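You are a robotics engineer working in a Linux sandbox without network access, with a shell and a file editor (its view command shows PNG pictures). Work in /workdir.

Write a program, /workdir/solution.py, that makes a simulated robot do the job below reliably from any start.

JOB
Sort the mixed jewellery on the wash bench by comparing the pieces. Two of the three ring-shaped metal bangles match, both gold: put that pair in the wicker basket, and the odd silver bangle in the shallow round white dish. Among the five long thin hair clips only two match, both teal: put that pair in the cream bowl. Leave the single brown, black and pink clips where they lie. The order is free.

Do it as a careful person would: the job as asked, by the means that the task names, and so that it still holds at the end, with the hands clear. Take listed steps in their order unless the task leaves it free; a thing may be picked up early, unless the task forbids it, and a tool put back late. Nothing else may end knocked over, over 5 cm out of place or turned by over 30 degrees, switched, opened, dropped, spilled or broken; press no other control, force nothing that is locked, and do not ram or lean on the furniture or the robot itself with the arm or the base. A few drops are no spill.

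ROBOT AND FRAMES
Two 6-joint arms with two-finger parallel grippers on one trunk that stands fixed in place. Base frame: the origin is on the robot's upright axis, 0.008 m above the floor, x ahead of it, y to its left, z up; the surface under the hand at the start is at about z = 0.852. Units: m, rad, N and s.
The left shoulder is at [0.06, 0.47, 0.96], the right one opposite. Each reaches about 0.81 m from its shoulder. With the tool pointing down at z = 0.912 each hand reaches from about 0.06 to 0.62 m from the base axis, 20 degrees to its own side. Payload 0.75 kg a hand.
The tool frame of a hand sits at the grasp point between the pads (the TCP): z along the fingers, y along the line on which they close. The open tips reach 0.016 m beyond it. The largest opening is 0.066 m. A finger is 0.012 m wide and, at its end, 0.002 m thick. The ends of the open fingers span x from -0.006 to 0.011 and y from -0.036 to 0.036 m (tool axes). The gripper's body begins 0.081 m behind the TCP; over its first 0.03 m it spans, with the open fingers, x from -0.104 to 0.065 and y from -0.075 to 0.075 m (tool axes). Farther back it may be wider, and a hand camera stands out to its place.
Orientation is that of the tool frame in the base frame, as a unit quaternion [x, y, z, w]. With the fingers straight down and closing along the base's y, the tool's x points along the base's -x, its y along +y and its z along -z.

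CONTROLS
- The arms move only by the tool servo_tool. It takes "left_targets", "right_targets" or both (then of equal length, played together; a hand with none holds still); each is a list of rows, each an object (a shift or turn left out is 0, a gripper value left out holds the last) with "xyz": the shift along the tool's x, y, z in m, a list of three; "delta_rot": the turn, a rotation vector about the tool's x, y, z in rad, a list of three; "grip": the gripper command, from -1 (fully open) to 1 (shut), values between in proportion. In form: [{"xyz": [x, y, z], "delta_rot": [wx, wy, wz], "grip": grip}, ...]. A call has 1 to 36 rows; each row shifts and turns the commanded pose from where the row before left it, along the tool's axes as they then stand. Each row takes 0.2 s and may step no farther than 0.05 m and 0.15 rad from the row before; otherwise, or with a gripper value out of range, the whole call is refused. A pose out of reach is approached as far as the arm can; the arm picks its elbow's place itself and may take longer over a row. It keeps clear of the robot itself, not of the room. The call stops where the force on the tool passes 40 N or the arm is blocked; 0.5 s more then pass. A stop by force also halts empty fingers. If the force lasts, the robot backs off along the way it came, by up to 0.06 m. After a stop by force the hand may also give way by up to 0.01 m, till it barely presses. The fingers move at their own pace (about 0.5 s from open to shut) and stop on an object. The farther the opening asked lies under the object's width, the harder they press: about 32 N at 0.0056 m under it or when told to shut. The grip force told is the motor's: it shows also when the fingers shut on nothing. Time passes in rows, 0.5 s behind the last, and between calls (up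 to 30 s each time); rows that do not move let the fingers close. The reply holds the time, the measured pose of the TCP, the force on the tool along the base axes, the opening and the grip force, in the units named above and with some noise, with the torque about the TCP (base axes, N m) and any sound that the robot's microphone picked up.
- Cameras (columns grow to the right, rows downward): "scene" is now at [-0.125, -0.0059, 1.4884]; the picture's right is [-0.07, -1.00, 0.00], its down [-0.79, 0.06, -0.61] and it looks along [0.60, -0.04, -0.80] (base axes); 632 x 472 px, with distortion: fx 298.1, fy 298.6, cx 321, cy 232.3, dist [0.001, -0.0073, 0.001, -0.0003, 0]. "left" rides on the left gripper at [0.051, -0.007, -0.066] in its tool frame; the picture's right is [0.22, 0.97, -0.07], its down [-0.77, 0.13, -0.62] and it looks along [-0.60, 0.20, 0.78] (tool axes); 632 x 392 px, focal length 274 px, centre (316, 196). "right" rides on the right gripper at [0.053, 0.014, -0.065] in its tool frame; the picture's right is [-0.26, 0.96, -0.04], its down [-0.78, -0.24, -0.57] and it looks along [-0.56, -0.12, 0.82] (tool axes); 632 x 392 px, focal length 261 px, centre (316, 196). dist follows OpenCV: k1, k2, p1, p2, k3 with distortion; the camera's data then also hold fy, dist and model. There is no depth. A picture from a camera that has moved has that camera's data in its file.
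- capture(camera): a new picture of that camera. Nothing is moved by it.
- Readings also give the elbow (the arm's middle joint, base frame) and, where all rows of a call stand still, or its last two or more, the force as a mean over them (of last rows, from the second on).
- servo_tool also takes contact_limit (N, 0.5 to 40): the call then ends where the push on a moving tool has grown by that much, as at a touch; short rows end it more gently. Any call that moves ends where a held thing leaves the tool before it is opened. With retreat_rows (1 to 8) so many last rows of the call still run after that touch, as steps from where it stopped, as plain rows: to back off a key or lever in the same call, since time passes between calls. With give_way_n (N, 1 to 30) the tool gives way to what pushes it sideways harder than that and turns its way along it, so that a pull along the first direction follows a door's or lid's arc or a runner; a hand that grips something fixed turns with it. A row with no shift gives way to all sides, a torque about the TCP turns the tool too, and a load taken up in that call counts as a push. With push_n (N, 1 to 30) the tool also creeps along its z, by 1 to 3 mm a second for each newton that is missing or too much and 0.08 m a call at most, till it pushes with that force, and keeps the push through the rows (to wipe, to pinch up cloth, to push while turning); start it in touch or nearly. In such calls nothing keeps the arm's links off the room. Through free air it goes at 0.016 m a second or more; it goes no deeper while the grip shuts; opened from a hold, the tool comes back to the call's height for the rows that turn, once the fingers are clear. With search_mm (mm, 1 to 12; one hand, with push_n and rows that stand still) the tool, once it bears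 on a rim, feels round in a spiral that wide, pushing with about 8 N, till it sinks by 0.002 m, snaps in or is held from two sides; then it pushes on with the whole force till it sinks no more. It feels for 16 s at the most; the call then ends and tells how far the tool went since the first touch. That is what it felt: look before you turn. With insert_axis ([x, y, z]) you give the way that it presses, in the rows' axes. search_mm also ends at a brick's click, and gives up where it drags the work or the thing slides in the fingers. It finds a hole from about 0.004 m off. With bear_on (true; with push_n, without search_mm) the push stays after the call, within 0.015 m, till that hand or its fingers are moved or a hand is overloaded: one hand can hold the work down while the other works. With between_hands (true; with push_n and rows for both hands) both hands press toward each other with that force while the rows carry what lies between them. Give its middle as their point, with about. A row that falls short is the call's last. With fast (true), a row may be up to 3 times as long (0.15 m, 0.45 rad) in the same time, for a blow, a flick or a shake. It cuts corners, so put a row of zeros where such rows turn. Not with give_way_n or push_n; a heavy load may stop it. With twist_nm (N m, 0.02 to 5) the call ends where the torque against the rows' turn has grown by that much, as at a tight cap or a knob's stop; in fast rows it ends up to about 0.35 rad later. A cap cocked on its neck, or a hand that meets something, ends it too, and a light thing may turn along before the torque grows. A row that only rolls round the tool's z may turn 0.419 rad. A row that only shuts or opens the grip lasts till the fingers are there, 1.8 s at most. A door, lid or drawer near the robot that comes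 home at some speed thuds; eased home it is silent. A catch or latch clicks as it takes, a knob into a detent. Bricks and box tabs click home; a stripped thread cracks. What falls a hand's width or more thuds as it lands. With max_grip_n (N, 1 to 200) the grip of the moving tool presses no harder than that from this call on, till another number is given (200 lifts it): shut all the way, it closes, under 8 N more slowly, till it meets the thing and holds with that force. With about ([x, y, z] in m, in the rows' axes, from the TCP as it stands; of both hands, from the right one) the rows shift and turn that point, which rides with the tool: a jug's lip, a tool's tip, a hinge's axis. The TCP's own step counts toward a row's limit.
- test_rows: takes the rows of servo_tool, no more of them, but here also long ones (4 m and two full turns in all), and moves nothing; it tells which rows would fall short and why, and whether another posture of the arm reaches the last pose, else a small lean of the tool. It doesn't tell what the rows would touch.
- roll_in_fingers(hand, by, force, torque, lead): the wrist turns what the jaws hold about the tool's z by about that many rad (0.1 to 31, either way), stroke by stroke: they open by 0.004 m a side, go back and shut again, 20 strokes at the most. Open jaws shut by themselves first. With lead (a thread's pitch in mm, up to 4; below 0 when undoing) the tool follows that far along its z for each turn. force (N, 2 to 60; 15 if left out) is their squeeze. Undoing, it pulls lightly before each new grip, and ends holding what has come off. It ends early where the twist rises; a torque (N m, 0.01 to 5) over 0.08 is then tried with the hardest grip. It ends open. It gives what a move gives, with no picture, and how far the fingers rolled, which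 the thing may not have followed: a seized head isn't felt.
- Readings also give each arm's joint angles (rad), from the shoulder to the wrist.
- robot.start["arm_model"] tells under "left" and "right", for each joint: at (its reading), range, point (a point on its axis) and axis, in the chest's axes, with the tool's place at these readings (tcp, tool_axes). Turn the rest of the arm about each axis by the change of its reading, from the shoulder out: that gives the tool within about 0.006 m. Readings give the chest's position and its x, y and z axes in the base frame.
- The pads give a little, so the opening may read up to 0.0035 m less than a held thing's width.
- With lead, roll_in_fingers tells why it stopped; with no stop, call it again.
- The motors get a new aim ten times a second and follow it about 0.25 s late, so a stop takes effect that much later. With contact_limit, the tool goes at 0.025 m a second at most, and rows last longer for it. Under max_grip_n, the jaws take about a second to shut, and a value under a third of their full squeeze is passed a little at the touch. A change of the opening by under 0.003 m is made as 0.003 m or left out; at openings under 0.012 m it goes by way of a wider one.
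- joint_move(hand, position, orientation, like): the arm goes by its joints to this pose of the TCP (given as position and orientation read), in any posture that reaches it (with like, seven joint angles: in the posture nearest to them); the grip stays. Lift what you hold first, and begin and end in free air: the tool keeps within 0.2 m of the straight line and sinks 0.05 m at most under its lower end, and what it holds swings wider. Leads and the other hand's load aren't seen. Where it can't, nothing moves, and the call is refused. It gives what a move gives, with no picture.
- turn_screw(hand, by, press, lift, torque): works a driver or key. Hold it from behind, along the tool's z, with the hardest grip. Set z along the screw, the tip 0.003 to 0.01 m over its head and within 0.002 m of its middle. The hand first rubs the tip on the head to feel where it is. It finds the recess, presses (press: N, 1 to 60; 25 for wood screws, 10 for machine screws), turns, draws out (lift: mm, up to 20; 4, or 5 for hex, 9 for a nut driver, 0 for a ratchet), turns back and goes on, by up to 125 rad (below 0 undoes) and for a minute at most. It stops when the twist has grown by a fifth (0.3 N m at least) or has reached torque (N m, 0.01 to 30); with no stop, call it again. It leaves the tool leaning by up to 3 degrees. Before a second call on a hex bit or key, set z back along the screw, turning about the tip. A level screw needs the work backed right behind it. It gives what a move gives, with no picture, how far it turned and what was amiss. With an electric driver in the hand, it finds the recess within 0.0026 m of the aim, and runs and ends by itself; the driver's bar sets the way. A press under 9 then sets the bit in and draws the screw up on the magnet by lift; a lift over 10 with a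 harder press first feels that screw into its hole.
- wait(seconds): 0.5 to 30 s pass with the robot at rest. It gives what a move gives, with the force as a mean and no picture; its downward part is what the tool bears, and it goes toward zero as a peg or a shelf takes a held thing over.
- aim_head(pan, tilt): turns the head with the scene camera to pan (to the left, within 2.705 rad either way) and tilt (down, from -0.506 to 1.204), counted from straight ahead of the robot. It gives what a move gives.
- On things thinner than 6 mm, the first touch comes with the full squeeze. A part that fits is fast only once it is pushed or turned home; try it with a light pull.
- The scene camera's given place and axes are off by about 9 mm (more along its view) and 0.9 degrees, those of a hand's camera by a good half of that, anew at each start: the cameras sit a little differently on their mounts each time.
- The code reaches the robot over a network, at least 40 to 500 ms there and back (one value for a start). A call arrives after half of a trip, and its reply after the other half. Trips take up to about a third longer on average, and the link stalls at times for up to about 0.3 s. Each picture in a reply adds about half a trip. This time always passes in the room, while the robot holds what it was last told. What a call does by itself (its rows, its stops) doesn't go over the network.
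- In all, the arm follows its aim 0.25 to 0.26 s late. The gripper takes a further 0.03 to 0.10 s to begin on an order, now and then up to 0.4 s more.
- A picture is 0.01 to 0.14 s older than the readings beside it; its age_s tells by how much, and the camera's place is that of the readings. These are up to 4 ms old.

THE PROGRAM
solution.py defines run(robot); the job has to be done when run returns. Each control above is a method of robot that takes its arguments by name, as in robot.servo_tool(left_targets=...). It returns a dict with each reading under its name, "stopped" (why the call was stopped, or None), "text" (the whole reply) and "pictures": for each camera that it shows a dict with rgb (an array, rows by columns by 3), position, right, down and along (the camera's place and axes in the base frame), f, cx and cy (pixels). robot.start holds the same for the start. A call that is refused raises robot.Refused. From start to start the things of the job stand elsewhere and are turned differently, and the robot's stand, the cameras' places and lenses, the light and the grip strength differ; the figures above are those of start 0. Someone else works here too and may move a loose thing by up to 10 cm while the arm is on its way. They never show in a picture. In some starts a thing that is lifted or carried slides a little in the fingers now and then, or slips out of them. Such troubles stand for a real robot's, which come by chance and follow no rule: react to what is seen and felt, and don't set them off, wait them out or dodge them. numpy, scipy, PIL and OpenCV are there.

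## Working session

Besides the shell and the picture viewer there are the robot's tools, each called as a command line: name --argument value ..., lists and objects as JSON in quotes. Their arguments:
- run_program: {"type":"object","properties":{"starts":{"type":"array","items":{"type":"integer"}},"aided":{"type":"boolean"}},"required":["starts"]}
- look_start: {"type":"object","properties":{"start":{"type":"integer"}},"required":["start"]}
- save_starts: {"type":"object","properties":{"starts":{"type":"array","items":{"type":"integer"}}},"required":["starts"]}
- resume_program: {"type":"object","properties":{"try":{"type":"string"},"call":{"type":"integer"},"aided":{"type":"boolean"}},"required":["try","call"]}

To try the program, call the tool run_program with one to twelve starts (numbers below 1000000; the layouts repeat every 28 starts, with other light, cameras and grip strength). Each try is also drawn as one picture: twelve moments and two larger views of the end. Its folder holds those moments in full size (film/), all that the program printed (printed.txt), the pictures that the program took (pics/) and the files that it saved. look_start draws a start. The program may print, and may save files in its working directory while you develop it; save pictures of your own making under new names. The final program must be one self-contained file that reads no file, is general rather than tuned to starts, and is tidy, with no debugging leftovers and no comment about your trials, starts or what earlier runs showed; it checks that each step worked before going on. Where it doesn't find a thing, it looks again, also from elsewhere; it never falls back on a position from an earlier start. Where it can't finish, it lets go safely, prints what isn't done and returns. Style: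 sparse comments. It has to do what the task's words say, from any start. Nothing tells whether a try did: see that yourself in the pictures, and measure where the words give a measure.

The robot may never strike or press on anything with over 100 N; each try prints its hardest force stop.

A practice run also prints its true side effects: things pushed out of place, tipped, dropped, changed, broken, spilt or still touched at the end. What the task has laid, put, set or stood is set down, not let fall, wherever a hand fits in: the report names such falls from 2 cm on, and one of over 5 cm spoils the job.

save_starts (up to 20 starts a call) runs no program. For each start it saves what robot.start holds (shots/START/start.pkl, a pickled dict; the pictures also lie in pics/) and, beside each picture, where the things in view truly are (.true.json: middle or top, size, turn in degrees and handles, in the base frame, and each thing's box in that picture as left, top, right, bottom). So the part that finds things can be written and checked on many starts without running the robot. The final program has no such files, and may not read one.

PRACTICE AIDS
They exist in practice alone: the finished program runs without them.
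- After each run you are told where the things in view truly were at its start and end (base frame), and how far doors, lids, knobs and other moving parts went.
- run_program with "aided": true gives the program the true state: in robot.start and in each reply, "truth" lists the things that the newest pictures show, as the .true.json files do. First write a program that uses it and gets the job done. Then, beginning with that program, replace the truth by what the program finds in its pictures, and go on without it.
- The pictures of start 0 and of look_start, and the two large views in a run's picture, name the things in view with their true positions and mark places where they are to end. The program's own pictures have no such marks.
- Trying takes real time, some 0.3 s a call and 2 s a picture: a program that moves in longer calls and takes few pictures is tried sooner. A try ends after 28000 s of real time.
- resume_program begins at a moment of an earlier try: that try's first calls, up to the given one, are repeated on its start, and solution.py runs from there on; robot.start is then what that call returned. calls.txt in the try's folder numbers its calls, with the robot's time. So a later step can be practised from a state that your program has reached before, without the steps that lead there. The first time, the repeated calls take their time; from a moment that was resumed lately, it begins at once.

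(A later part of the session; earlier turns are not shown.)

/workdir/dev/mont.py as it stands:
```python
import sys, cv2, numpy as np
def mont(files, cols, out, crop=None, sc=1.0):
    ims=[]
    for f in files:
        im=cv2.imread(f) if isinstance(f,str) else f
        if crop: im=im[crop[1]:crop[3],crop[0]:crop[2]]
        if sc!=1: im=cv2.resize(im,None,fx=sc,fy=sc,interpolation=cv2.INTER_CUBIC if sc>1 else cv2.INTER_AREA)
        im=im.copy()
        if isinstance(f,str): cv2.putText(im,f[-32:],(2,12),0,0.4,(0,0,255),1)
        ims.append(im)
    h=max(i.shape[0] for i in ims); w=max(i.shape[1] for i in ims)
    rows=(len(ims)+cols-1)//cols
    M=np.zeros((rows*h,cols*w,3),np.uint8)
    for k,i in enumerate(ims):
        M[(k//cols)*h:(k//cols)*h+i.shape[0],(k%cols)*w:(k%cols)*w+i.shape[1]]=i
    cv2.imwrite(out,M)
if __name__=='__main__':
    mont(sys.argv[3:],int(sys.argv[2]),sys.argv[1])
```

View /workdir/dev/m0.png

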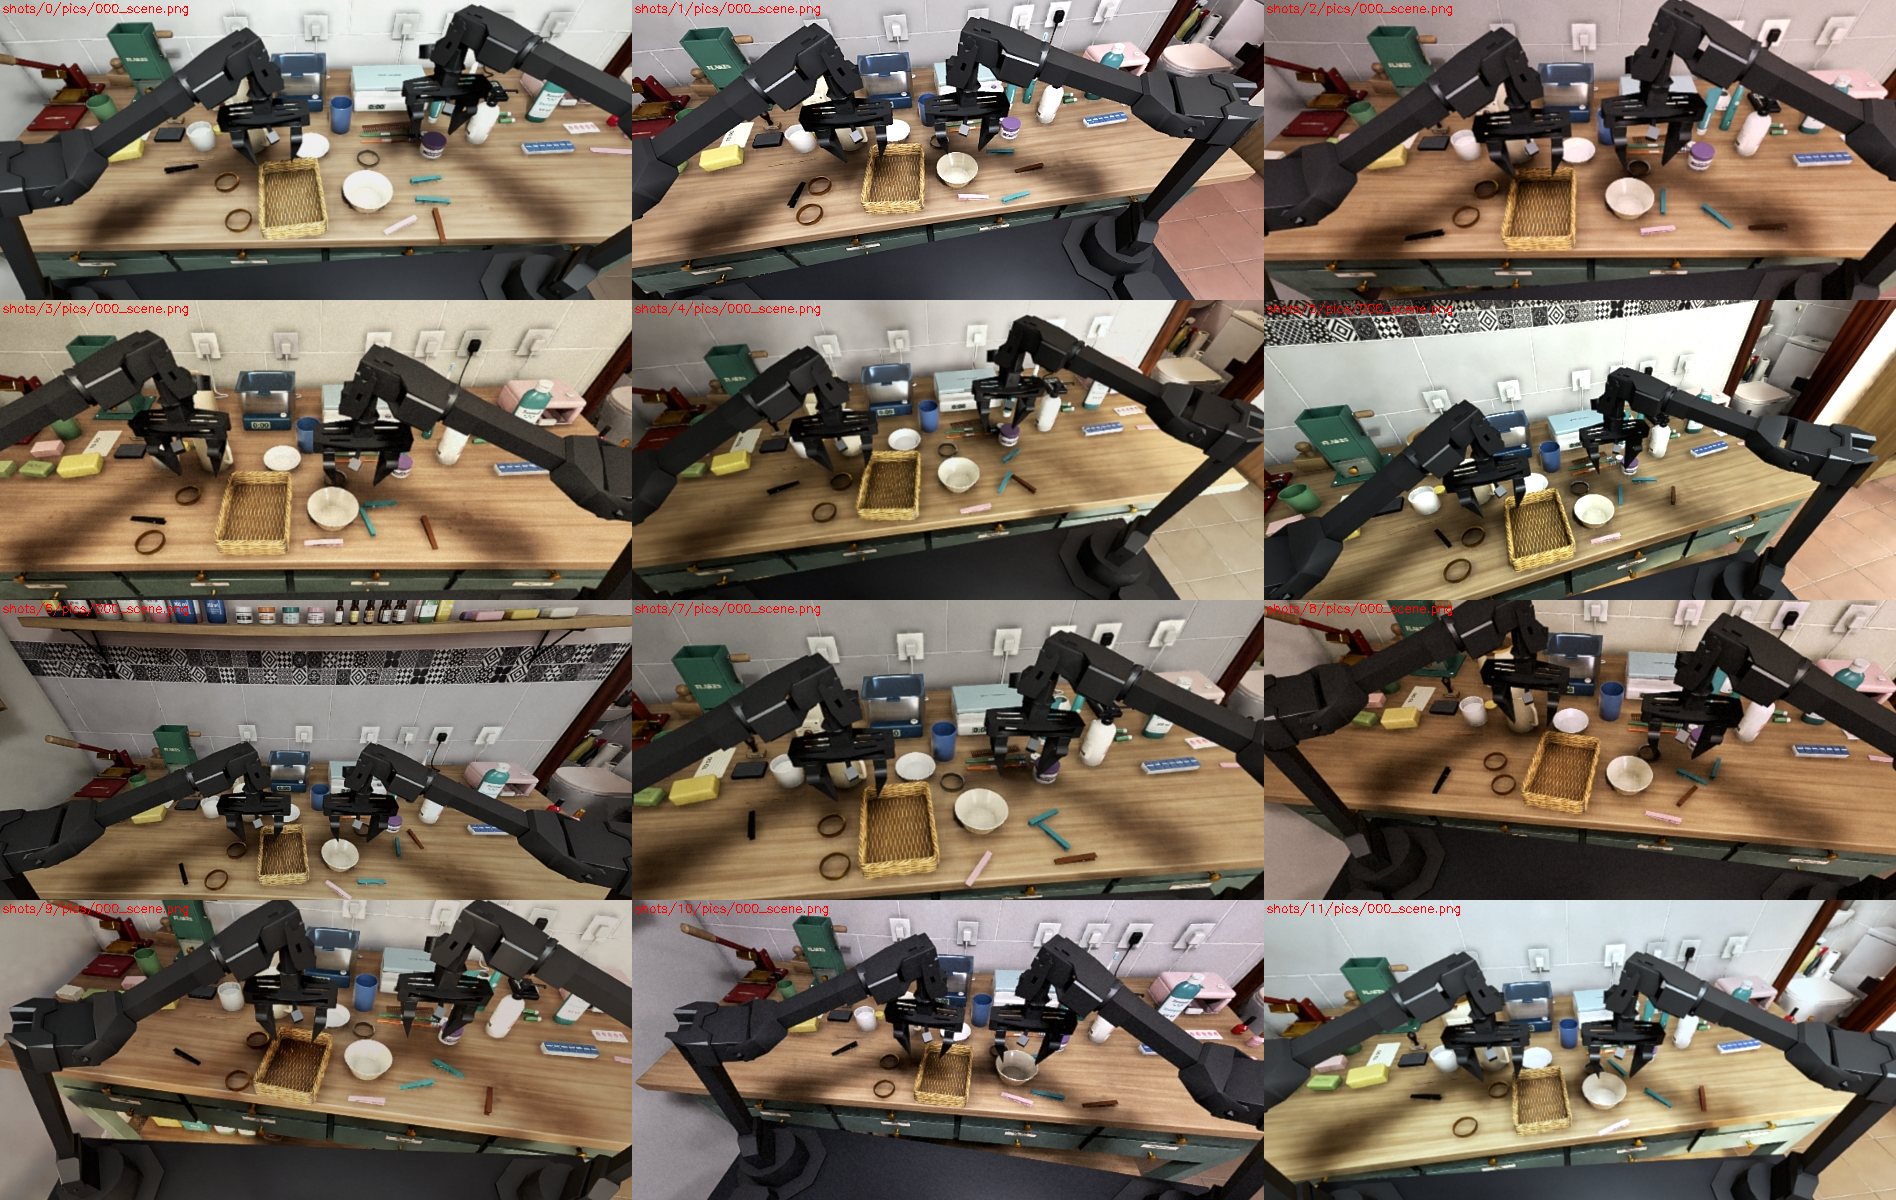

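```bash
cd /workdir; cat > dev/tr.py <<'E'
import json, pickle, numpy as np
def truth(i):
    out=[]
    for c in ('scene','left','right'):
        for t in json.load(open(f'shots/{i}/pics/000_{c}.true.json'))['things']:
            key=(t['name'],tuple(t.get('centre',t.get('top'))))
            if key not in [ (o['name'],tuple(o.get('centre',o.get('top')))) for o in out]:
                t=dict(t); t['cam']=c; out.append(t)
    return out
def start(i): return pickle.load(open(f'shots/{i}/start.pkl','rb'))
E
python3 - <<'E'
import sys; sys.path.insert(0,'dev')
from tr import *
for i in range(28):
    T=truth(i); s=start(i)
    print(i,'L',s['left_position'],'R',s['right_position'],s['head pan, tilt'], s['pictures']['scene']['position'],[s['pictures'][c]['f'] for c in ('scene','left','right')])
    for n in ('bangle','hair clip','guest basket','salts bowl','spare soap dish'):
        L=[t for t in T if t['name']==n and 'centre' in t]
        if not L: L=[t for t in T if t['name']==n]
        if L: print('   ',n[:8],[tuple(t.get('centre',t.get('top'))[:2])+(int(t['yaw']),) for t in L],L[0]['size'],L[0].get('foot_top_z'), set(t.get('tilt') for t in L))
    x=set(t['name'] for t in T)-{'bangle','hair clip','guest basket','salts bowl','spare soap dish','hair clip jaw'}
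    if x: print(x)
E
```

```text
0 L [0.2829, 0.0651, 1.0898] R [0.329, -0.2577, 1.0918] [-0.072, 0.92] [-0.125  -0.0059  1.4884] [298.1, 273.9, 260.7]
    bangle [(0.42, 0.227, -9), (0.292, 0.182, -50), (0.479, -0.177, 92)] [0.07, 0.07, 0.012] [0.852, 0.864] {0}
    hair cli [(0.316, -0.321, -97), (0.388, -0.324, -82), (0.241, -0.313, 177), (0.483, 0.365, -79), (0.247, -0.218, 112)] [0.091, 0.012, 0.003] [0.852, 0.855] {0}
    guest ba [(0.344, 0.047, -176)] [0.217, 0.158, 0.049] [0.852, 0.902] {0}
    salts bo [(0.332, -0.147, 28)] [0.124, 0.121, 0.053] [0.852, 0.905] {0}
    spare so [(0.528, -0.011, -82)] [0.059, 0.059] None {None}
1 L [0.2781, 0.0828, 1.0946] R [0.2609, -0.1276, 1.0946] [-0.192, 0.962] [-0.1292 -0.0151  1.485 ] [254.8, 266.7, 314.3]
    bangle [(0.411, 0.268, 8), (0.314, 0.286, -37), (0.526, -0.114, 15)] [0.07, 0.07, 0.012] [0.857, 0.869] {0}
    hair cli [(0.44, -0.303, 74), (0.257, -0.292, -80), (0.351, -0.369, 91), (0.393, 0.328, -15), (0.279, -0.17, -100)] [0.089, 0.012, 0.003] [0.857, 0.86] {0}
    guest ba [(0.385, 0.043, -9)] [0.225, 0.164, 0.051] [0.857, 0.908] {0}
    salts bo [(0.364, -0.139, -132)] [0.122, 0.119, 0.052] [0.857, 0.909] {0}
    spare so [(0.593, 0.031, -158)] [0.059, 0.059] None {None}
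2 L [0.2829, 0.0653, 1.0965] R [0.2612, -0.1257, 1.127] [-0.077, 0.92] [-0.1251 -0.0063  1.4883] [296.4, 264.9, 291.5]
    bangle [(0.46, 0.237, -171), (0.369, 0.275, -99), (0.5, -0.196, -159)] [0.07, 0.07, 0.012] [0.86, 0.872] {0}
    hair cli [(0.31, -0.36, -144), (0.373, -0.238, -15), (0.267, -0.47, 86), (0.32, 0.365, 95), (0.284, -0.203, -85)] [0.088, 0.012, 0.003] [0.86, 0.863] {0}
    guest ba [(0.368, 0.079, 176)] [0.227, 0.165, 0.052] [0.86, 0.912] {0}
    salts bo [(0.363, -0.142, 163)] [0.121, 0.117, 0.051] [0.86, 0.912] {0}
    spare so [(0.579, -0.021, -92)] [0.059, 0.059] None {None}
3 L [0.3021, 0.1854, 1.1017] R [0.2725, -0.0999, 1.1011] [-0.012, 0.878] [-1.2220e-01 -1.0000e-03  1.4919e+00] [301.5, 312.7, 263.1]
    bangle [(0.445, 0.311, 2), (0.297, 0.365, 86), (0.496, -0.092, -165)] [0.07, 0.07, 0.012] [0.862, 0.874] {0}
    hair cli [(0.403, -0.204, -83), (0.347, -0.16, 12), (0.31, -0.306, -176), (0.365, 0.393, 80), (0.285, -0.047, 88)] [0.091, 0.012, 0.003] [0.862, 0.866] {0}
    guest ba [(0.374, 0.116, -1)] [0.228, 0.166, 0.052] [0.862, 0.914] {0}
    salts bo [(0.362, -0.073, -99)] [0.125, 0.121, 0.053] [0.862, 0.916] {0}
    spare so [(0.571, 0.06, -89)] [0.059, 0.059] None {None}
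4 L [0.2709, 0.102, 1.1018] R [0.3411, -0.2426, 1.102] [-0.176, 0.913] [-0.1256 -0.0144  1.489 ] [264.5, 313.7, 279.1]
    bangle [(0.431, 0.2, 80), (0.326, 0.241, -45), (0.508, -0.15, 36)] [0.07, 0.07, 0.012] [0.864, 0.876] {0}
    hair cli [(0.445, -0.354, -55), (0.338, -0.295, 139), (0.323, -0.349, 30), (0.441, 0.372, -71), (0.259, -0.181, 90)] [0.089, 0.012, 0.003] [0.864, 0.867] {0}
    guest ba [(0.38, 0.047, -10)] [0.224, 0.163, 0.051] [0.864, 0.915] {0}
    salts bo [(0.366, -0.154, 74)] [0.121, 0.118, 0.052] [0.864, 0.916] {0}
    spare so [(0.569, -0.01, -78)] [0.059, 0.059] None {None}
5 L [0.2884, 0.0368, 1.0851] R [0.3484, -0.2317, 1.0865] [-0.25, 0.757] [-0.118  -0.0227  1.5025] [265.7, 260.4, 256.5]
    bangle [(0.413, 0.152, -175), (0.313, 0.188, -133), (0.522, -0.199, -6)] [0.07, 0.07, 0.012] [0.85, 0.862] {0}
    hair cli [(0.503, -0.432, -101), (0.456, -0.321, 160), (0.41, -0.49, -30), (0.434, 0.236, 32), (0.302, -0.214, 88)] [0.086, 0.012, 0.003] [0.85, 0.853] {0}
    guest ba [(0.385, -0.033, -179)] [0.232, 0.169, 0.053] [0.85, 0.903] {0}
    salts bo [(0.385, -0.206, -171)] [0.118, 0.115, 0.05] [0.85, 0.901] {0}
    spare so [(0.571, -0.042, -85)] [0.059, 0.059] None {None}
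6 L [0.266, 0.1166, 1.0933] R [0.2719, -0.1011, 1.0931] [0.049, 0.686] [-0.1117  0.0046  1.5093] [236.6, 269.1, 285.1]
    bangle [(0.404, 0.239, -88), (0.293, 0.272, -108), (0.516, -0.204, -175)] [0.07, 0.07, 0.012] [0.858, 0.87] {0}
    hair cli [(0.442, -0.31, -14), (0.302, -0.192, -84), (0.478, -0.379, -165), (0.314, 0.38, 34), (0.271, -0.089, 49)] [0.084, 0.011, 0.003] [0.858, 0.861] {0}
    guest ba [(0.387, 0.08, 6)] [0.205, 0.149, 0.046] [0.858, 0.905] {0}
    salts bo [(0.371, -0.101, 4)] [0.115, 0.112, 0.049] [0.858, 0.907] {0}
    spare so [(0.581, 0.085, -72)] [0.059, 0.059] None {None}
7 L [0.2678, 0.113, 1.0982] R [0.3069, -0.1785, 1.0984] [-0.059, 0.866] [-0.1215 -0.0051  1.4929] [329.9, 259.6, 292.6]
    bangle [(0.376, 0.222, -104), (0.264, 0.199, -168), (0.5, -0.082, -91)] [0.07, 0.07, 0.012] [0.86, 0.872] {0}
    hair cli [(0.311, -0.3, 30), (0.366, -0.294, -63), (0.245, -0.328, 94), (0.394, 0.415, 17), (0.235, -0.114, 140)] [0.09, 0.012, 0.003] [0.86, 0.863] {0}
    guest ba [(0.348, 0.06, 3)] [0.227, 0.165, 0.052] [0.86, 0.912] {0}
    salts bo [(0.367, -0.136, -6)] [0.123, 0.12, 0.053] [0.86, 0.913] {0}
    spare so [(0.553, 0.015, -95)] [0.059, 0.059] None {None}
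8 L [0.3134, 0.167, 1.0963] R [0.2652, -0.1175, 1.0969] [0.138, 0.997] [-0.1309  0.0106  1.4823] [281.2, 318.5, 288.4]
    bangle [(0.384, 0.322, -77), (0.307, 0.275, 162), (0.473, -0.117, 12)] [0.07, 0.07, 0.012] [0.86, 0.872] {0}
    hair cli [(0.443, -0.301, -21), (0.401, -0.233, -113), (0.336, -0.216, -37), (0.298, 0.449, 174), (0.26, -0.15, 79)] [0.087, 0.012, 0.003] [0.86, 0.863] {0}
    guest ba [(0.362, 0.12, -5)] [0.228, 0.166, 0.052] [0.86, 0.912] {0}
    salts bo [(0.357, -0.056, 104)] [0.118, 0.115, 0.05] [0.86, 0.911] {0}
    spare so [(0.563, 0.129, -98)] [0.059, 0.059] None {None}
9 L [0.2802, 0.0761, 1.0992] R [0.3054, -0.18, 1.0998] [0.023, 0.93] [-0.1255  0.0019  1.4875] [291.5, 256.1, 315.9]
    bangle [(0.496, 0.222, -105), (0.344, 0.248, 102), (0.554, -0.094, 98)] [0.07, 0.07, 0.012] [0.86, 0.872] {0}
    hair cli [(0.411, -0.321, -123), (0.351, -0.225, 102), (0.31, -0.403, -21), (0.421, 0.408, -118), (0.297, -0.089, 84)] [0.091, 0.012, 0.003] [0.86, 0.863] {0}
    guest ba [(0.396, 0.099, -11)] [0.216, 0.157, 0.049] [0.86, 0.909] {0}
    salts bo [(0.404, -0.094, 162)] [0.125, 0.122, 0.053] [0.86, 0.913] {0}
    spare so [(0.599, 0.004, -110)] [0.059, 0.059] None {None}
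10 L [0.2681, 0.1117, 1.107] R [0.2772, -0.0857, 1.1075] [0.162, 0.948] [-0.1277  0.0129  1.4862] [251.3, 252.0, 296.2]
    bangle [(0.433, 0.281, -145), (0.319, 0.266, -38), (0.544, -0.083, 85)] [0.07, 0.07, 0.012] [0.867, 0.879] {0}
    hair cli [(0.533, -0.199, -66), (0.375, -0.231, 80), (0.363, -0.376, 103), (0.468, 0.453, 134), (0.345, -0.14, 72)] [0.094, 0.013, 0.003] [0.867, 0.87] {0}
    guest ba [(0.398, 0.086, 1)] [0.218, 0.159, 0.05] [0.867, 0.917] {0}
    salts bo [(0.441, -0.131, -105)] [0.128, 0.125, 0.055] [0.867, 0.922] {0}
    spare so [(0.607, 0.08, -93)] [0.059, 0.059] None {None}
11 L [0.2659, 0.1156, 1.1023] R [0.2641, -0.1199, 1.1022] [-0.063, 0.862] [-0.1213 -0.0054  1.4932] [255.2, 261.2, 317.1]
    bangle [(0.431, 0.194, -109), (0.297, 0.27, -134), (0.506, -0.118, -85)] [0.07, 0.07, 0.012] [0.861, 0.873] {0}
    hair cli [(0.511, -0.198, 28), (0.368, -0.302, -135), (0.356, -0.438, 165), (0.417, 0.412, 81), (0.268, -0.148, 111)] [0.095, 0.013, 0.003] [0.861, 0.865] {0}
    guest ba [(0.374, 0.06, 6)] [0.214, 0.156, 0.049] [0.861, 0.91] {0}
    salts bo [(0.377, -0.131, -158)] [0.13, 0.127, 0.055] [0.861, 0.917] {0}
    spare so [(0.557, 0.079, -94)] [0.059, 0.059] None {None}
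12 L [0.2629, 0.1229, 1.0937] R [0.2635, -0.1216, 1.0941] [0.093, 0.766] [-0.116   0.0084  1.5018] [300.7, 257.4, 303.7]
    bangle [(0.441, 0.382, 102), (0.29, 0.273, 148), (0.466, -0.051, 72)] [0.07, 0.07, 0.012] [0.856, 0.868] {0}
    hair cli [(0.441, -0.319, 58), (0.278, -0.215, 25), (0.28, -0.343, -115), (0.442, 0.454, -25), (0.23, -0.195, -91)] [0.089, 0.012, 0.003] [0.856, 0.859] {0}
    guest ba [(0.343, 0.105, -10)] [0.218, 0.159, 0.05] [0.856, 0.906] {0}
    salts bo [(0.333, -0.081, 8)] [0.122, 0.119, 0.052] [0.856, 0.908] {0}
    spare so [(0.54, 0.056, -91)] [0.059, 0.059] None {None}
13 L [0.2769, 0.0875, 1.1069] R [0.2688, -0.1096, 1.1078] [-0.079, 0.778] [-0.1166 -0.0071  1.5006] [335.1, 297.9, 270.8]
    bangle [(0.491, 0.242, 97), (0.355, 0.266, 42), (0.527, -0.102, 12)] [0.07, 0.07, 0.012] [0.869, 0.881] {0}
    hair cli [(0.372, -0.251, 52), (0.443, -0.251, 132), (0.299, -0.295, 145), (0.478, 0.342, -131), (0.301, -0.121, -134)] [0.092, 0.013, 0.003] [0.869, 0.872] {0}
    guest ba [(0.413, 0.075, 169)] [0.234, 0.17, 0.053] [0.869, 0.922] {0}
    salts bo [(0.413, -0.118, -123)] [0.126, 0.122, 0.054] [0.869, 0.922] {0}
    spare so [(0.62, 0.014, -79)] [0.059, 0.059] None {None}
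14 L [0.3414, 0.704, 1.0941] R [0.301, -0.1868, 1.1102] [0.183, 0.824] [-0.1203  0.0161  1.4966] [246.2, 306.9, 262.0]
    bangle [(0.5, 0.241, 157), (0.349, 0.207, 91), (0.527, -0.123, 46)] [0.07, 0.07, 0.012] [0.869, 0.881] {0}
    hair cli [(0.37, -0.272, -78), (0.321, -0.226, -97), (0.449, -0.379, 59), (0.504, 0.431, 46), (0.283, -0.206, 91)] [0.092, 0.013, 0.003] [0.869, 0.873] {0}
    guest ba [(0.42, 0.064, 2)] [0.183, 0.127] None {None}
    salts bo [(0.365, -0.101, 180)] [0.125, 0.122, 0.054] [0.869, 0.923] {0}
    spare so [(0.608, 0.025, -103)] [0.059, 0.059] None {None}
15 L [0.2665, 0.115, 1.0932] R [0.2713, -0.1037, 1.0937] [-0.019, 0.869] [-0.1216 -0.0017  1.4926] [303.8, 260.5, 289.1]
    bangle [(0.463, 0.304, -84), (0.32, 0.267, 101), (0.581, -0.03, -80)] [0.07, 0.07, 0.012] [0.856, 0.868] {0}
    hair cli [(0.557, -0.111, -68), (0.51, -0.275, 129), (0.54, -0.382, -90), (0.334, 0.327, -18), (0.359, -0.089, -69)] [0.089, 0.012, 0.003] [0.856, 0.859] {0}
    guest ba [(0.395, 0.111, -6)] [0.216, 0.157, 0.049] [0.856, 0.905] {0}
    salts bo [(0.455, -0.089, -67)] [0.121, 0.118, 0.052] [0.856, 0.908] {0}
    spare so [(0.61, 0.071, -67)] [0.059, 0.059] None {None}
16 L [0.2958, 0.1956, 1.1091] R [0.2747, -0.0927, 1.109] [0.086, 0.852] [-0.1209  0.0073  1.4941] [311.7, 259.0, 304.7]
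    bangle [(0.405, 0.333, 41), (0.282, 0.358, -89), (0.542, -0.02, -159)] [0.07, 0.07, 0.012] [0.869, 0.881] {0}
    hair cli [(0.377, -0.153, -21), (0.311, -0.251, 87), (0.402, 0.478, -31), (0.311, -0.12, -93)] [0.093, 0.013, 0.003] [0.869, 0.872] {0}
    guest ba [(0.336, 0.143, 5)] [0.226, 0.164, 0.051] [0.869, 0.92] {0}
    salts bo [(0.386, -0.065, -94)] [0.127, 0.124, 0.054] [0.869, 0.923] {0}
    spare so [(0.575, 0.108, -82)] [0.059, 0.059] None {None}
{'water jug'}
17 L [0.3356, 0.7103, 1.0853] R [0.3146, -0.1619, 1.0945] [-0.065, 0.675] [-0.1114 -0.0062  1.5102] [258.0, 265.6, 315.9]
    bangle [(0.491, 0.28, -89), (0.353, 0.285, -68), (0.553, -0.115, -26)] [0.07, 0.07, 0.012] [0.861, 0.873] {0}
    hair cli [(0.535, -0.23, 19), (0.357, -0.359, 113), (0.481, -0.328, -154), (0.459, 0.412, 30), (0.313, -0.14, 86)] [0.082, 0.011, 0.003] [0.861, 0.864] {0}
    guest ba [(0.395, 0.122, 175)] [0.198, 0.137] None {None}
    salts bo [(0.433, -0.144, 80)] [0.112, 0.109, 0.048] [0.861, 0.909] {0}
    spare so [(0.603, 0.049, -74)] [0.059, 0.059] None {None}
18 L [0.3004, 0.1884, 1.0953] R [0.2692, -0.1074, 1.0942] [0.061, 0.752] [-0.115   0.0057  1.5031] [311.5, 294.6, 264.3]
    bangle [(0.439, 0.328, 7), (0.35, 0.309, 75), (0.537, -0.033, 16)] [0.07, 0.07, 0.012] [0.856, 0.868] {0}
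    hair cli [(0.405, -0.281, 88), (0.27, -0.249, -5), (0.371, -0.309, -120), (0.39, 0.414, -123), (0.287, -0.099, -129)] [0.091, 0.012, 0.003] [0.856, 0.859] {0}
    guest ba [(0.37, 0.154, 180)] [0.236, 0.172, 0.054] [0.856, 0.909] {0}
    salts bo [(0.413, -0.07, -113)] [0.125, 0.121, 0.053] [0.856, 0.909] {0}
    spare so [(0.563, 0.085, -83)] [0.059, 0.059] None {None}
19 L [0.3234, 0.7238, 1.0909] R [0.2785, -0.0827, 1.1024] [-0.028, 0.822] [-0.1188 -0.0025  1.4966] [306.7, 266.9, 263.1]
    bangle [(0.524, 0.295, -93), (0.425, 0.345, -88), (0.555, -0.095, 179)] [0.07, 0.07, 0.012] [0.868, 0.88] {0}
    hair cli [(0.474, -0.309, -130), (0.429, -0.228, 174), (0.423, -0.413, 117), (0.461, 0.49, 117), (0.323, -0.205, -110)] [0.084, 0.012, 0.003] [0.868, 0.871] {0}
    guest ba [(0.434, 0.126, -175)] [0.216, 0.157, 0.049] [0.868, 0.917] {0}
    salts bo [(0.452, -0.12, -105)] [0.115, 0.112, 0.049] [0.868, 0.917] {0}
    spare so [(0.645, 0.062, -77)] [0.059, 0.059] None {None}
20 L [0.2706, 0.1066, 1.1182] R [0.2623, -0.1243, 1.0896] [-0.019, 0.977] [-0.1289 -0.0015  1.4837] [246.0, 305.3, 271.4]
    bangle [(0.422, 0.256, -108), (0.316, 0.337, 138), (0.507, -0.086, -172)] [0.07, 0.07, 0.012] [0.854, 0.866] {0}
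    hair cli [(0.461, -0.19, 5), (0.361, -0.29, -169), (0.465, -0.247, 62), (0.42, 0.435, 7), (0.291, -0.19, 59)] [0.087, 0.012, 0.003] [0.854, 0.857] {0}
    guest ba [(0.37, 0.1, -164)] [0.212, 0.154, 0.048] [0.854, 0.902] {0}
    salts bo [(0.372, -0.097, 124)] [0.119, 0.116, 0.051] [0.854, 0.905] {0}
    spare so [(0.576, 0.089, -102)] [0.059, 0.059] None {None}
21 L [0.2695, 0.1086, 1.0924] R [0.3115, -0.1693, 1.093] [-0.037, 0.773] [-0.116  -0.0033  1.5012] [291.2, 283.5, 262.9]
    bangle [(0.448, 0.204, -1), (0.331, 0.259, 36), (0.506, -0.083, 43)] [0.07, 0.07, 0.012] [0.855, 0.867] {0}
    hair cli [(0.35, -0.214, 164), (0.364, -0.26, -155), (0.344, -0.442, 157), (0.303, 0.436, -62), (0.266, -0.079, 98)] [0.088, 0.012, 0.003] [0.855, 0.858] {0}
    guest ba [(0.381, 0.064, 1)] [0.209, 0.152, 0.047] [0.855, 0.903] {0}
    salts bo [(0.356, -0.11, -98)] [0.119, 0.116, 0.051] [0.855, 0.906] {0}
    spare so [(0.572, 0.026, -90)] [0.059, 0.059] None {None}
22 L [0.2764, 0.089, 1.121] R [0.2608, -0.127, 1.1207] [-0.07, 0.717] [-0.1134 -0.0066  1.5062] [323.0, 297.6, 314.9]
    bangle [(0.541, 0.339, 161), (0.377, 0.203, 136), (0.524, -0.125, -94)] [0.07, 0.07, 0.012] [0.861, 0.873] {0}
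    hair cli [(0.448, -0.351, 20), (0.29, -0.264, 54), (0.421, -0.467, 173), (0.383, 0.375, -1), (0.328, -0.109, -98)] [0.083, 0.011, 0.003] [0.861, 0.864] {0}
    guest ba [(0.425, 0.054, -3)] [0.22, 0.16, 0.05] [0.861, 0.911] {0}
    salts bo [(0.411, -0.101, 54)] [0.113, 0.11, 0.048] [0.861, 0.91] {0}
    spare so [(0.631, -0.002, -97)] [0.059, 0.059] None {None}
23 L [0.2699, 0.1071, 1.0969] R [0.2905, -0.2032, 1.1312] [0.052, 0.716] [-0.1131  0.0049  1.5064] [310.0, 268.2, 292.7]
    bangle [(0.407, 0.185, -102), (0.328, 0.159, -80), (0.516, -0.108, -78)] [0.07, 0.07, 0.012] [0.859, 0.871] {0}
    hair cli [(0.457, -0.199, -95), (0.407, -0.298, 5), (0.399, -0.342, -154), (0.378, 0.439, -107), (0.254, -0.253, 89)] [0.09, 0.012, 0.003] [0.859, 0.862] {0}
    guest ba [(0.357, 0.023, 0)] [0.233, 0.17, 0.053] [0.859, 0.912] {0}
    salts bo [(0.349, -0.16, -112)] [0.123, 0.12, 0.052] [0.859, 0.911] {0}
    spare so [(0.568, 0.012, -77)] [0.059, 0.059] None {None}
24 L [0.3418, 0.2414, 1.0979] R [0.2789, -0.0801, 1.1178] [0.182, 0.648] [-0.1115  0.0174  1.513 ] [267.4, 251.9, 293.4]
    bangle [(0.469, 0.383, 161), (0.309, 0.351, 162), (0.526, -0.03, -59)] [0.07, 0.07, 0.012] [0.86, 0.872] {0}
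    hair cli [(0.481, -0.18, 91), (0.4, -0.16, -160), (0.381, -0.226, 40), (0.409, 0.493, 127), (0.319, -0.029, -109)] [0.089, 0.012, 0.003] [0.86, 0.863] {0}
    guest ba [(0.395, 0.167, -11)] [0.235, 0.171, 0.053] [0.86, 0.914] {0}
    salts bo [(0.406, -0.028, 0)] [0.121, 0.118, 0.052] [0.86, 0.912] {0}
    spare so [(0.59, 0.141, -98)] [0.059, 0.059] None {None}
25 L [0.2819, 0.07, 1.0983] R [0.2589, -0.1308, 1.0989] [-0.084, 0.805] [-0.1181 -0.0075  1.4982] [283.0, 311.6, 307.7]
    bangle [(0.508, 0.328, -50), (0.491, 0.186, 64), (0.532, -0.218, -97)] [0.07, 0.07, 0.012] [0.86, 0.872] {0}
    hair cli [(0.45, -0.274, -32), (0.293, -0.293, 76), (0.359, -0.513, -161), (0.383, 0.398, 19), (0.318, -0.169, -99)] [0.091, 0.012, 0.003] [0.86, 0.863] {0}
    guest ba [(0.377, 0.022, 174)] [0.211, 0.153, 0.048] [0.86, 0.908] {0}
    salts bo [(0.394, -0.163, -82)] [0.124, 0.121, 0.053] [0.86, 0.913] {0}
    spare so [(0.597, -0.048, -96)] [0.059, 0.059] None {None}
26 L [0.2915, 0.2011, 1.1339] R [0.2787, -0.0812, 1.1272] [0.0, 0.869] [-0.1215 -0.      1.4926] [254.6, 309.3, 296.6]
    bangle [(0.499, 0.38, 178), (0.386, 0.372, 0), (0.559, 0.003, 81)] [0.07, 0.07, 0.012] [0.861, 0.873] {0}
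    hair cli [(0.494, -0.14, -75), (0.325, -0.211, 25), (0.42, -0.162, 147), (0.313, 0.014, 118)] [0.095, 0.013, 0.003] [0.861, 0.864] {0}
    guest ba [(0.444, 0.202, -6)] [0.214, 0.156, 0.049] [0.861, 0.909] {0}
    salts bo [(0.436, -0.01, -83)] [0.13, 0.126, 0.055] [0.861, 0.916] {0}
    spare so [(0.626, 0.147, -98)] [0.059, 0.059] None {None}
27 L [0.2727, 0.1018, 1.101] R [0.309, -0.1745, 1.1335] [0.084, 0.93] [-0.1258  0.0068  1.4876] [268.3, 285.7, 251.2]
    bangle [(0.449, 0.235, -171), (0.311, 0.236, -62), (0.479, -0.116, -100)] [0.07, 0.07, 0.012] [0.86, 0.872] {0}
    hair cli [(0.428, -0.273, 52), (0.249, -0.188, -94), (0.345, -0.39, -58), (0.342, 0.457, 86), (0.271, -0.093, -94)] [0.094, 0.013, 0.003] [0.86, 0.863] {0}
    guest ba [(0.359, 0.041, -179)] [0.22, 0.16, 0.05] [0.86, 0.91] {0}
    salts bo [(0.355, -0.143, 170)] [0.129, 0.126, 0.055] [0.86, 0.915] {0}
    spare so [(0.555, 0.077, -103)] [0.059, 0.059] None {None}
```

```bash
cd /workdir; python3 - <<'E'
import sys; sys.path.insert(0,'dev')
from mont import *
mont([f'shots/{i}/pics/000_{c}.png' for i in (1,3,7,15) for c in ('left','right')],2,'dev/m0.png',sc=1.2)
E
```

```text
(no output)
```

View /workdir/dev/m0.png

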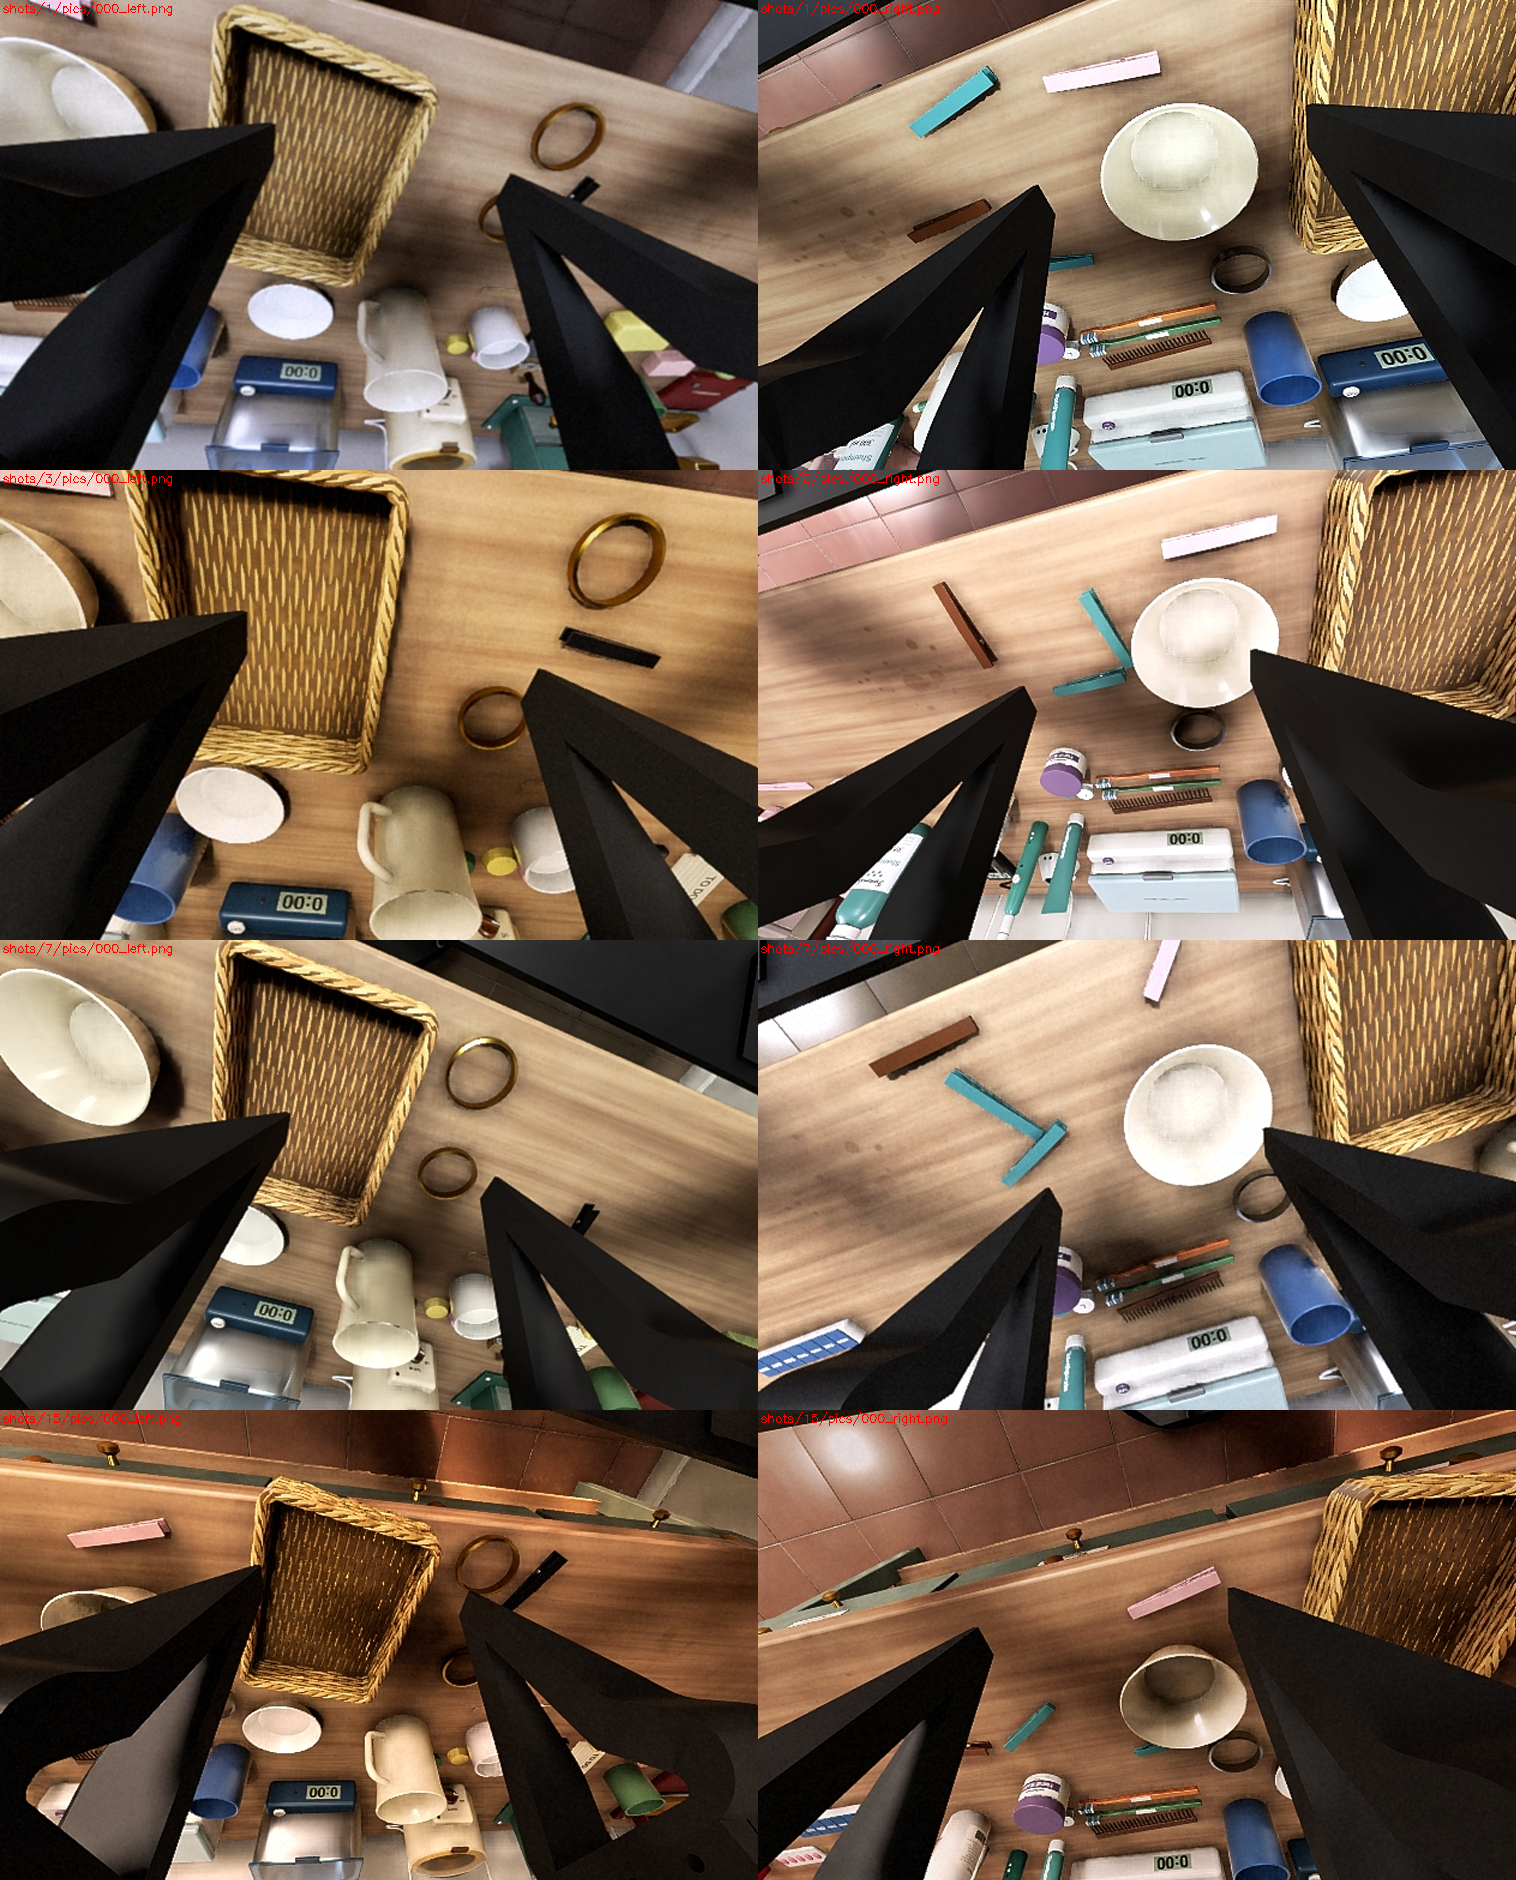

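```bash
cd /workdir; python3 - <<'E'
import sys; sys.path.insert(0,'dev')
from tr import *
from scipy.spatial.transform import Rotation as Ro
np.set_printoptions(precision=3,suppress=True,linewidth=200)
for i in range(28):
    s=start(i); T=truth(i); o=f'{i:2d}'
    for h in ('left','right'):
        R=Ro.from_quat(s[h+'_orientation']).as_matrix(); p=np.array(s[h+'_position']); c=s['pictures'][h]
        if i<10: o+=f" {R.T@(c['position']-p)} {R.T@c['along']}"
    b=[t for t in T if t['name']=='bangle'][2]['centre']; d=[t for t in T if t['name']=='spare soap dish'][0]['top']
    o+=' L %.2f %.2f R %.2f %.2f'%tuple(np.hypot(q[0]-.06,q[1]-y) for y in (.47,-.47) for q in (b,d))
    print(o, [s['pictures'][c]['rgb'].shape[:2] for c in ('scene','left')] if i<3 else '', 'dist' in s['pictures']['left'] or '', s['pictures']['scene'].get('model'), s['pictures']['scene'].get('dist')[:2])
E
cat > solution.py <<'E'
import numpy as np, pickle, time
from scipy.spatial.transform import Rotation as Ro
np.set_printoptions(precision=4,suppress=True,linewidth=200)
DOWN=np.diag([-1.,1,-1])
def run(robot):
    s=robot.start
    cmd={h:[np.array(s[h+'_position']),Ro.from_quat(s[h+'_orientation']).as_matrix()] for h in ('left','right')}
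    log=[]
    def rows(h,p,R,grip=None,step=.04):
        p0,R0=cmd[h]; rv=Ro.from_matrix(R0.T@R).as_rotvec()
        n=int(max(1,np.ceil(np.linalg.norm(p-p0)/step),np.ceil(np.linalg.norm(rv)/.14)))
        out=[]
        for k in range(n):
            Rk=R0@Ro.from_rotvec(rv*k/n).as_matrix()
            r={'xyz':(Rk.T@(p-p0)/n).tolist(),'delta_rot':(rv/n).tolist()}
            if grip is not None: r['grip']=grip
            out.append(r)
        cmd[h]=[np.array(p),R]
        return out
    def show(tag,h,r):
        R=Ro.from_quat(r[h+'_orientation']).as_matrix()
        print(tag,r['t'],'cmd',cmd[h][0],'err',np.array(r[h+'_position'])-cmd[h][0],np.degrees(Ro.from_matrix(R@cmd[h][1].T).as_rotvec()).round(1),'F',r[h+'_wrist_force'],r[h+'_opening'],r[h+'_grasp_force'],r['stopped'],list(r['pictures']))
    def go(h,p,R,grip=None,step=.04,**kw):
        r=robot.servo_tool(**{h+'_targets':rows(h,np.array(p,float),R,grip,step)},**kw); show('go',h,r); return r
    def cap(c):
        r=robot.capture(camera=c); log.append((c,dict(r))); return r
    print([k for k in s])
    for k in range(2): r=go('left',*cmd['left'])
    print(r['text'])
    go('left',[.3,.52,1.12],DOWN); go('right',[.3,-.55,1.12],DOWN)
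    r=robot.aim_head(pan=0,tilt=.87); print(list(r['pictures']))
    r=cap('scene'); print(r['text']); print(list(r))
    for h,sg in (('left',1),('right',-1)):
        go(h,[.36,sg*.44,1.0],DOWN)
        for g in (-1,-.5,0,.5,1,-1):
            go(h,[.36,sg*.44,1.0],DOWN,grip=g); cap(h)
        for p in ([.3,.22,1.05],[.3,.22,.98],[.3,.22,.93],[.4,.22,.98],[.4,.22,1.05],[.35,.1,1.05]):
            p=np.array(p)*[1,sg,1]
            if sg<0: p[1]-=.05
            go(h,p,DOWN); show('cap',h,cap(h))
        for yaw in (45,90,0,-45,-90,0):
            go(h,[.35,sg*.22,1.05],Ro.from_euler('z',yaw,degrees=True).as_matrix()@DOWN); show('cap',h,cap(h))
        go(h,[.33,sg*.42,.92],DOWN,grip=.5)
        for z in np.arange(.89,.845,-.004):
            r=go(h,[.33,sg*.42,z],DOWN)
            if r['stopped']: break
        cap(h)
        go(h,[.33,sg*.42,.92],DOWN)
        r=go(h,[.33,sg*.42,.85],DOWN,step=.004,contact_limit=5); print(r['text'])
        go(h,*cmd[h])
        go(h,[.3,sg*.52,1.12],DOWN)
    pickle.dump(log,open('log.pkl','wb'))
E
```

```text
 0 [ 0.049 -0.007 -0.065] [-0.596  0.195  0.779] [ 0.053  0.015 -0.065] [-0.563 -0.117  0.818] L 0.77 0.67 R 0.51 0.66 [(472, 632), (392, 632)]  radial [ 0.001 -0.007]
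 1 [ 0.041 -0.016 -0.062] [-0.606  0.157  0.78 ] [ 0.048  0.015 -0.068] [-0.61  -0.215  0.763] L 0.75 0.69 R 0.59 0.73 [(472, 632), (392, 632)]  radial [ 0.064 -0.022]
 2 [ 0.045 -0.009 -0.066] [-0.65   0.124  0.75 ] [ 0.053  0.013 -0.064] [-0.575 -0.121  0.809] L 0.80 0.71 R 0.52 0.69 [(472, 632), (392, 632)]  radial [0.031 0.001]
 3 [ 0.046 -0.009 -0.063] [-0.561  0.124  0.819] [ 0.049  0.02  -0.067] [-0.564 -0.18   0.806] L 0.71 0.66 R 0.58 0.74   radial [ 0.036 -0.013]
 4 [ 0.044 -0.018 -0.064] [-0.527  0.189  0.828] [ 0.047  0.01  -0.067] [-0.646 -0.118  0.754] L 0.76 0.70 R 0.55 0.69   radial [ 0.015 -0.014]
 5 [ 0.055 -0.017 -0.068] [-0.538  0.106  0.836] [ 0.054  0.011 -0.063] [-0.596 -0.193  0.78 ] L 0.81 0.72 R 0.54 0.67   radial [ 0.047 -0.001]
 6 [ 0.052 -0.011 -0.066] [-0.525  0.189  0.83 ] [ 0.054  0.01  -0.067] [-0.588 -0.191  0.786] L 0.81 0.65 R 0.53 0.76   radial [ 0.066 -0.008]
 7 [ 0.048 -0.02  -0.067] [-0.555  0.144  0.82 ] [ 0.052  0.012 -0.068] [-0.564 -0.145  0.813] L 0.71 0.67 R 0.59 0.69   radial [ 0.034 -0.013]
 8 [ 0.043 -0.018 -0.063] [-0.571  0.122  0.812] [ 0.047  0.013 -0.065] [-0.507 -0.19   0.841] L 0.72 0.61 R 0.54 0.78   radial [ 0.011 -0.006]
 9 [ 0.043 -0.017 -0.063] [-0.572  0.119  0.812] [ 0.05   0.017 -0.07 ] [-0.548 -0.078  0.833] L 0.75 0.71 R 0.62 0.72   radial [-0.    -0.016]
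10 L 0.73 0.67 R 0.62 0.78   radial [ 0.058 -0.01 ]
11 L 0.74 0.63 R 0.57 0.74   radial [ 0.04  -0.007]
12 L 0.66 0.63 R 0.58 0.71   radial [ 0.012 -0.013]
13 L 0.74 0.72 R 0.59 0.74   radial [ 0.017 -0.003]
14 L 0.75 0.71 R 0.58 0.74   radial [ 0.041 -0.013]
15 L 0.72 0.68 R 0.68 0.77   radial [ 0.024 -0.001]
16 L 0.69 0.63 R 0.66 0.77   radial [ 0.048 -0.028]
17 L 0.77 0.69 R 0.61 0.75   radial [ 0.024 -0.002]
18 L 0.69 0.63 R 0.65 0.75   radial [0.017 0.004]
19 L 0.75 0.71 R 0.62 0.79   radial [-0.005  0.006]
20 L 0.71 0.64 R 0.59 0.76   radial [0.037 0.002]
21 L 0.71 0.68 R 0.59 0.71   radial [0.001 0.006]
22 L 0.75 0.74 R 0.58 0.74   radial [-0.012  0.007]
23 L 0.74 0.68 R 0.58 0.70   radial [-0.01   0.015]
24 L 0.68 0.62 R 0.64 0.81   radial [0.005 0.007]
25 L 0.83 0.75 R 0.54 0.68   radial [ 0.055 -0.025]
26 L 0.68 0.65 R 0.69 0.84   radial [ 0.038 -0.018]
27 L 0.72 0.63 R 0.55 0.74   radial [-0.008  0.005]
```

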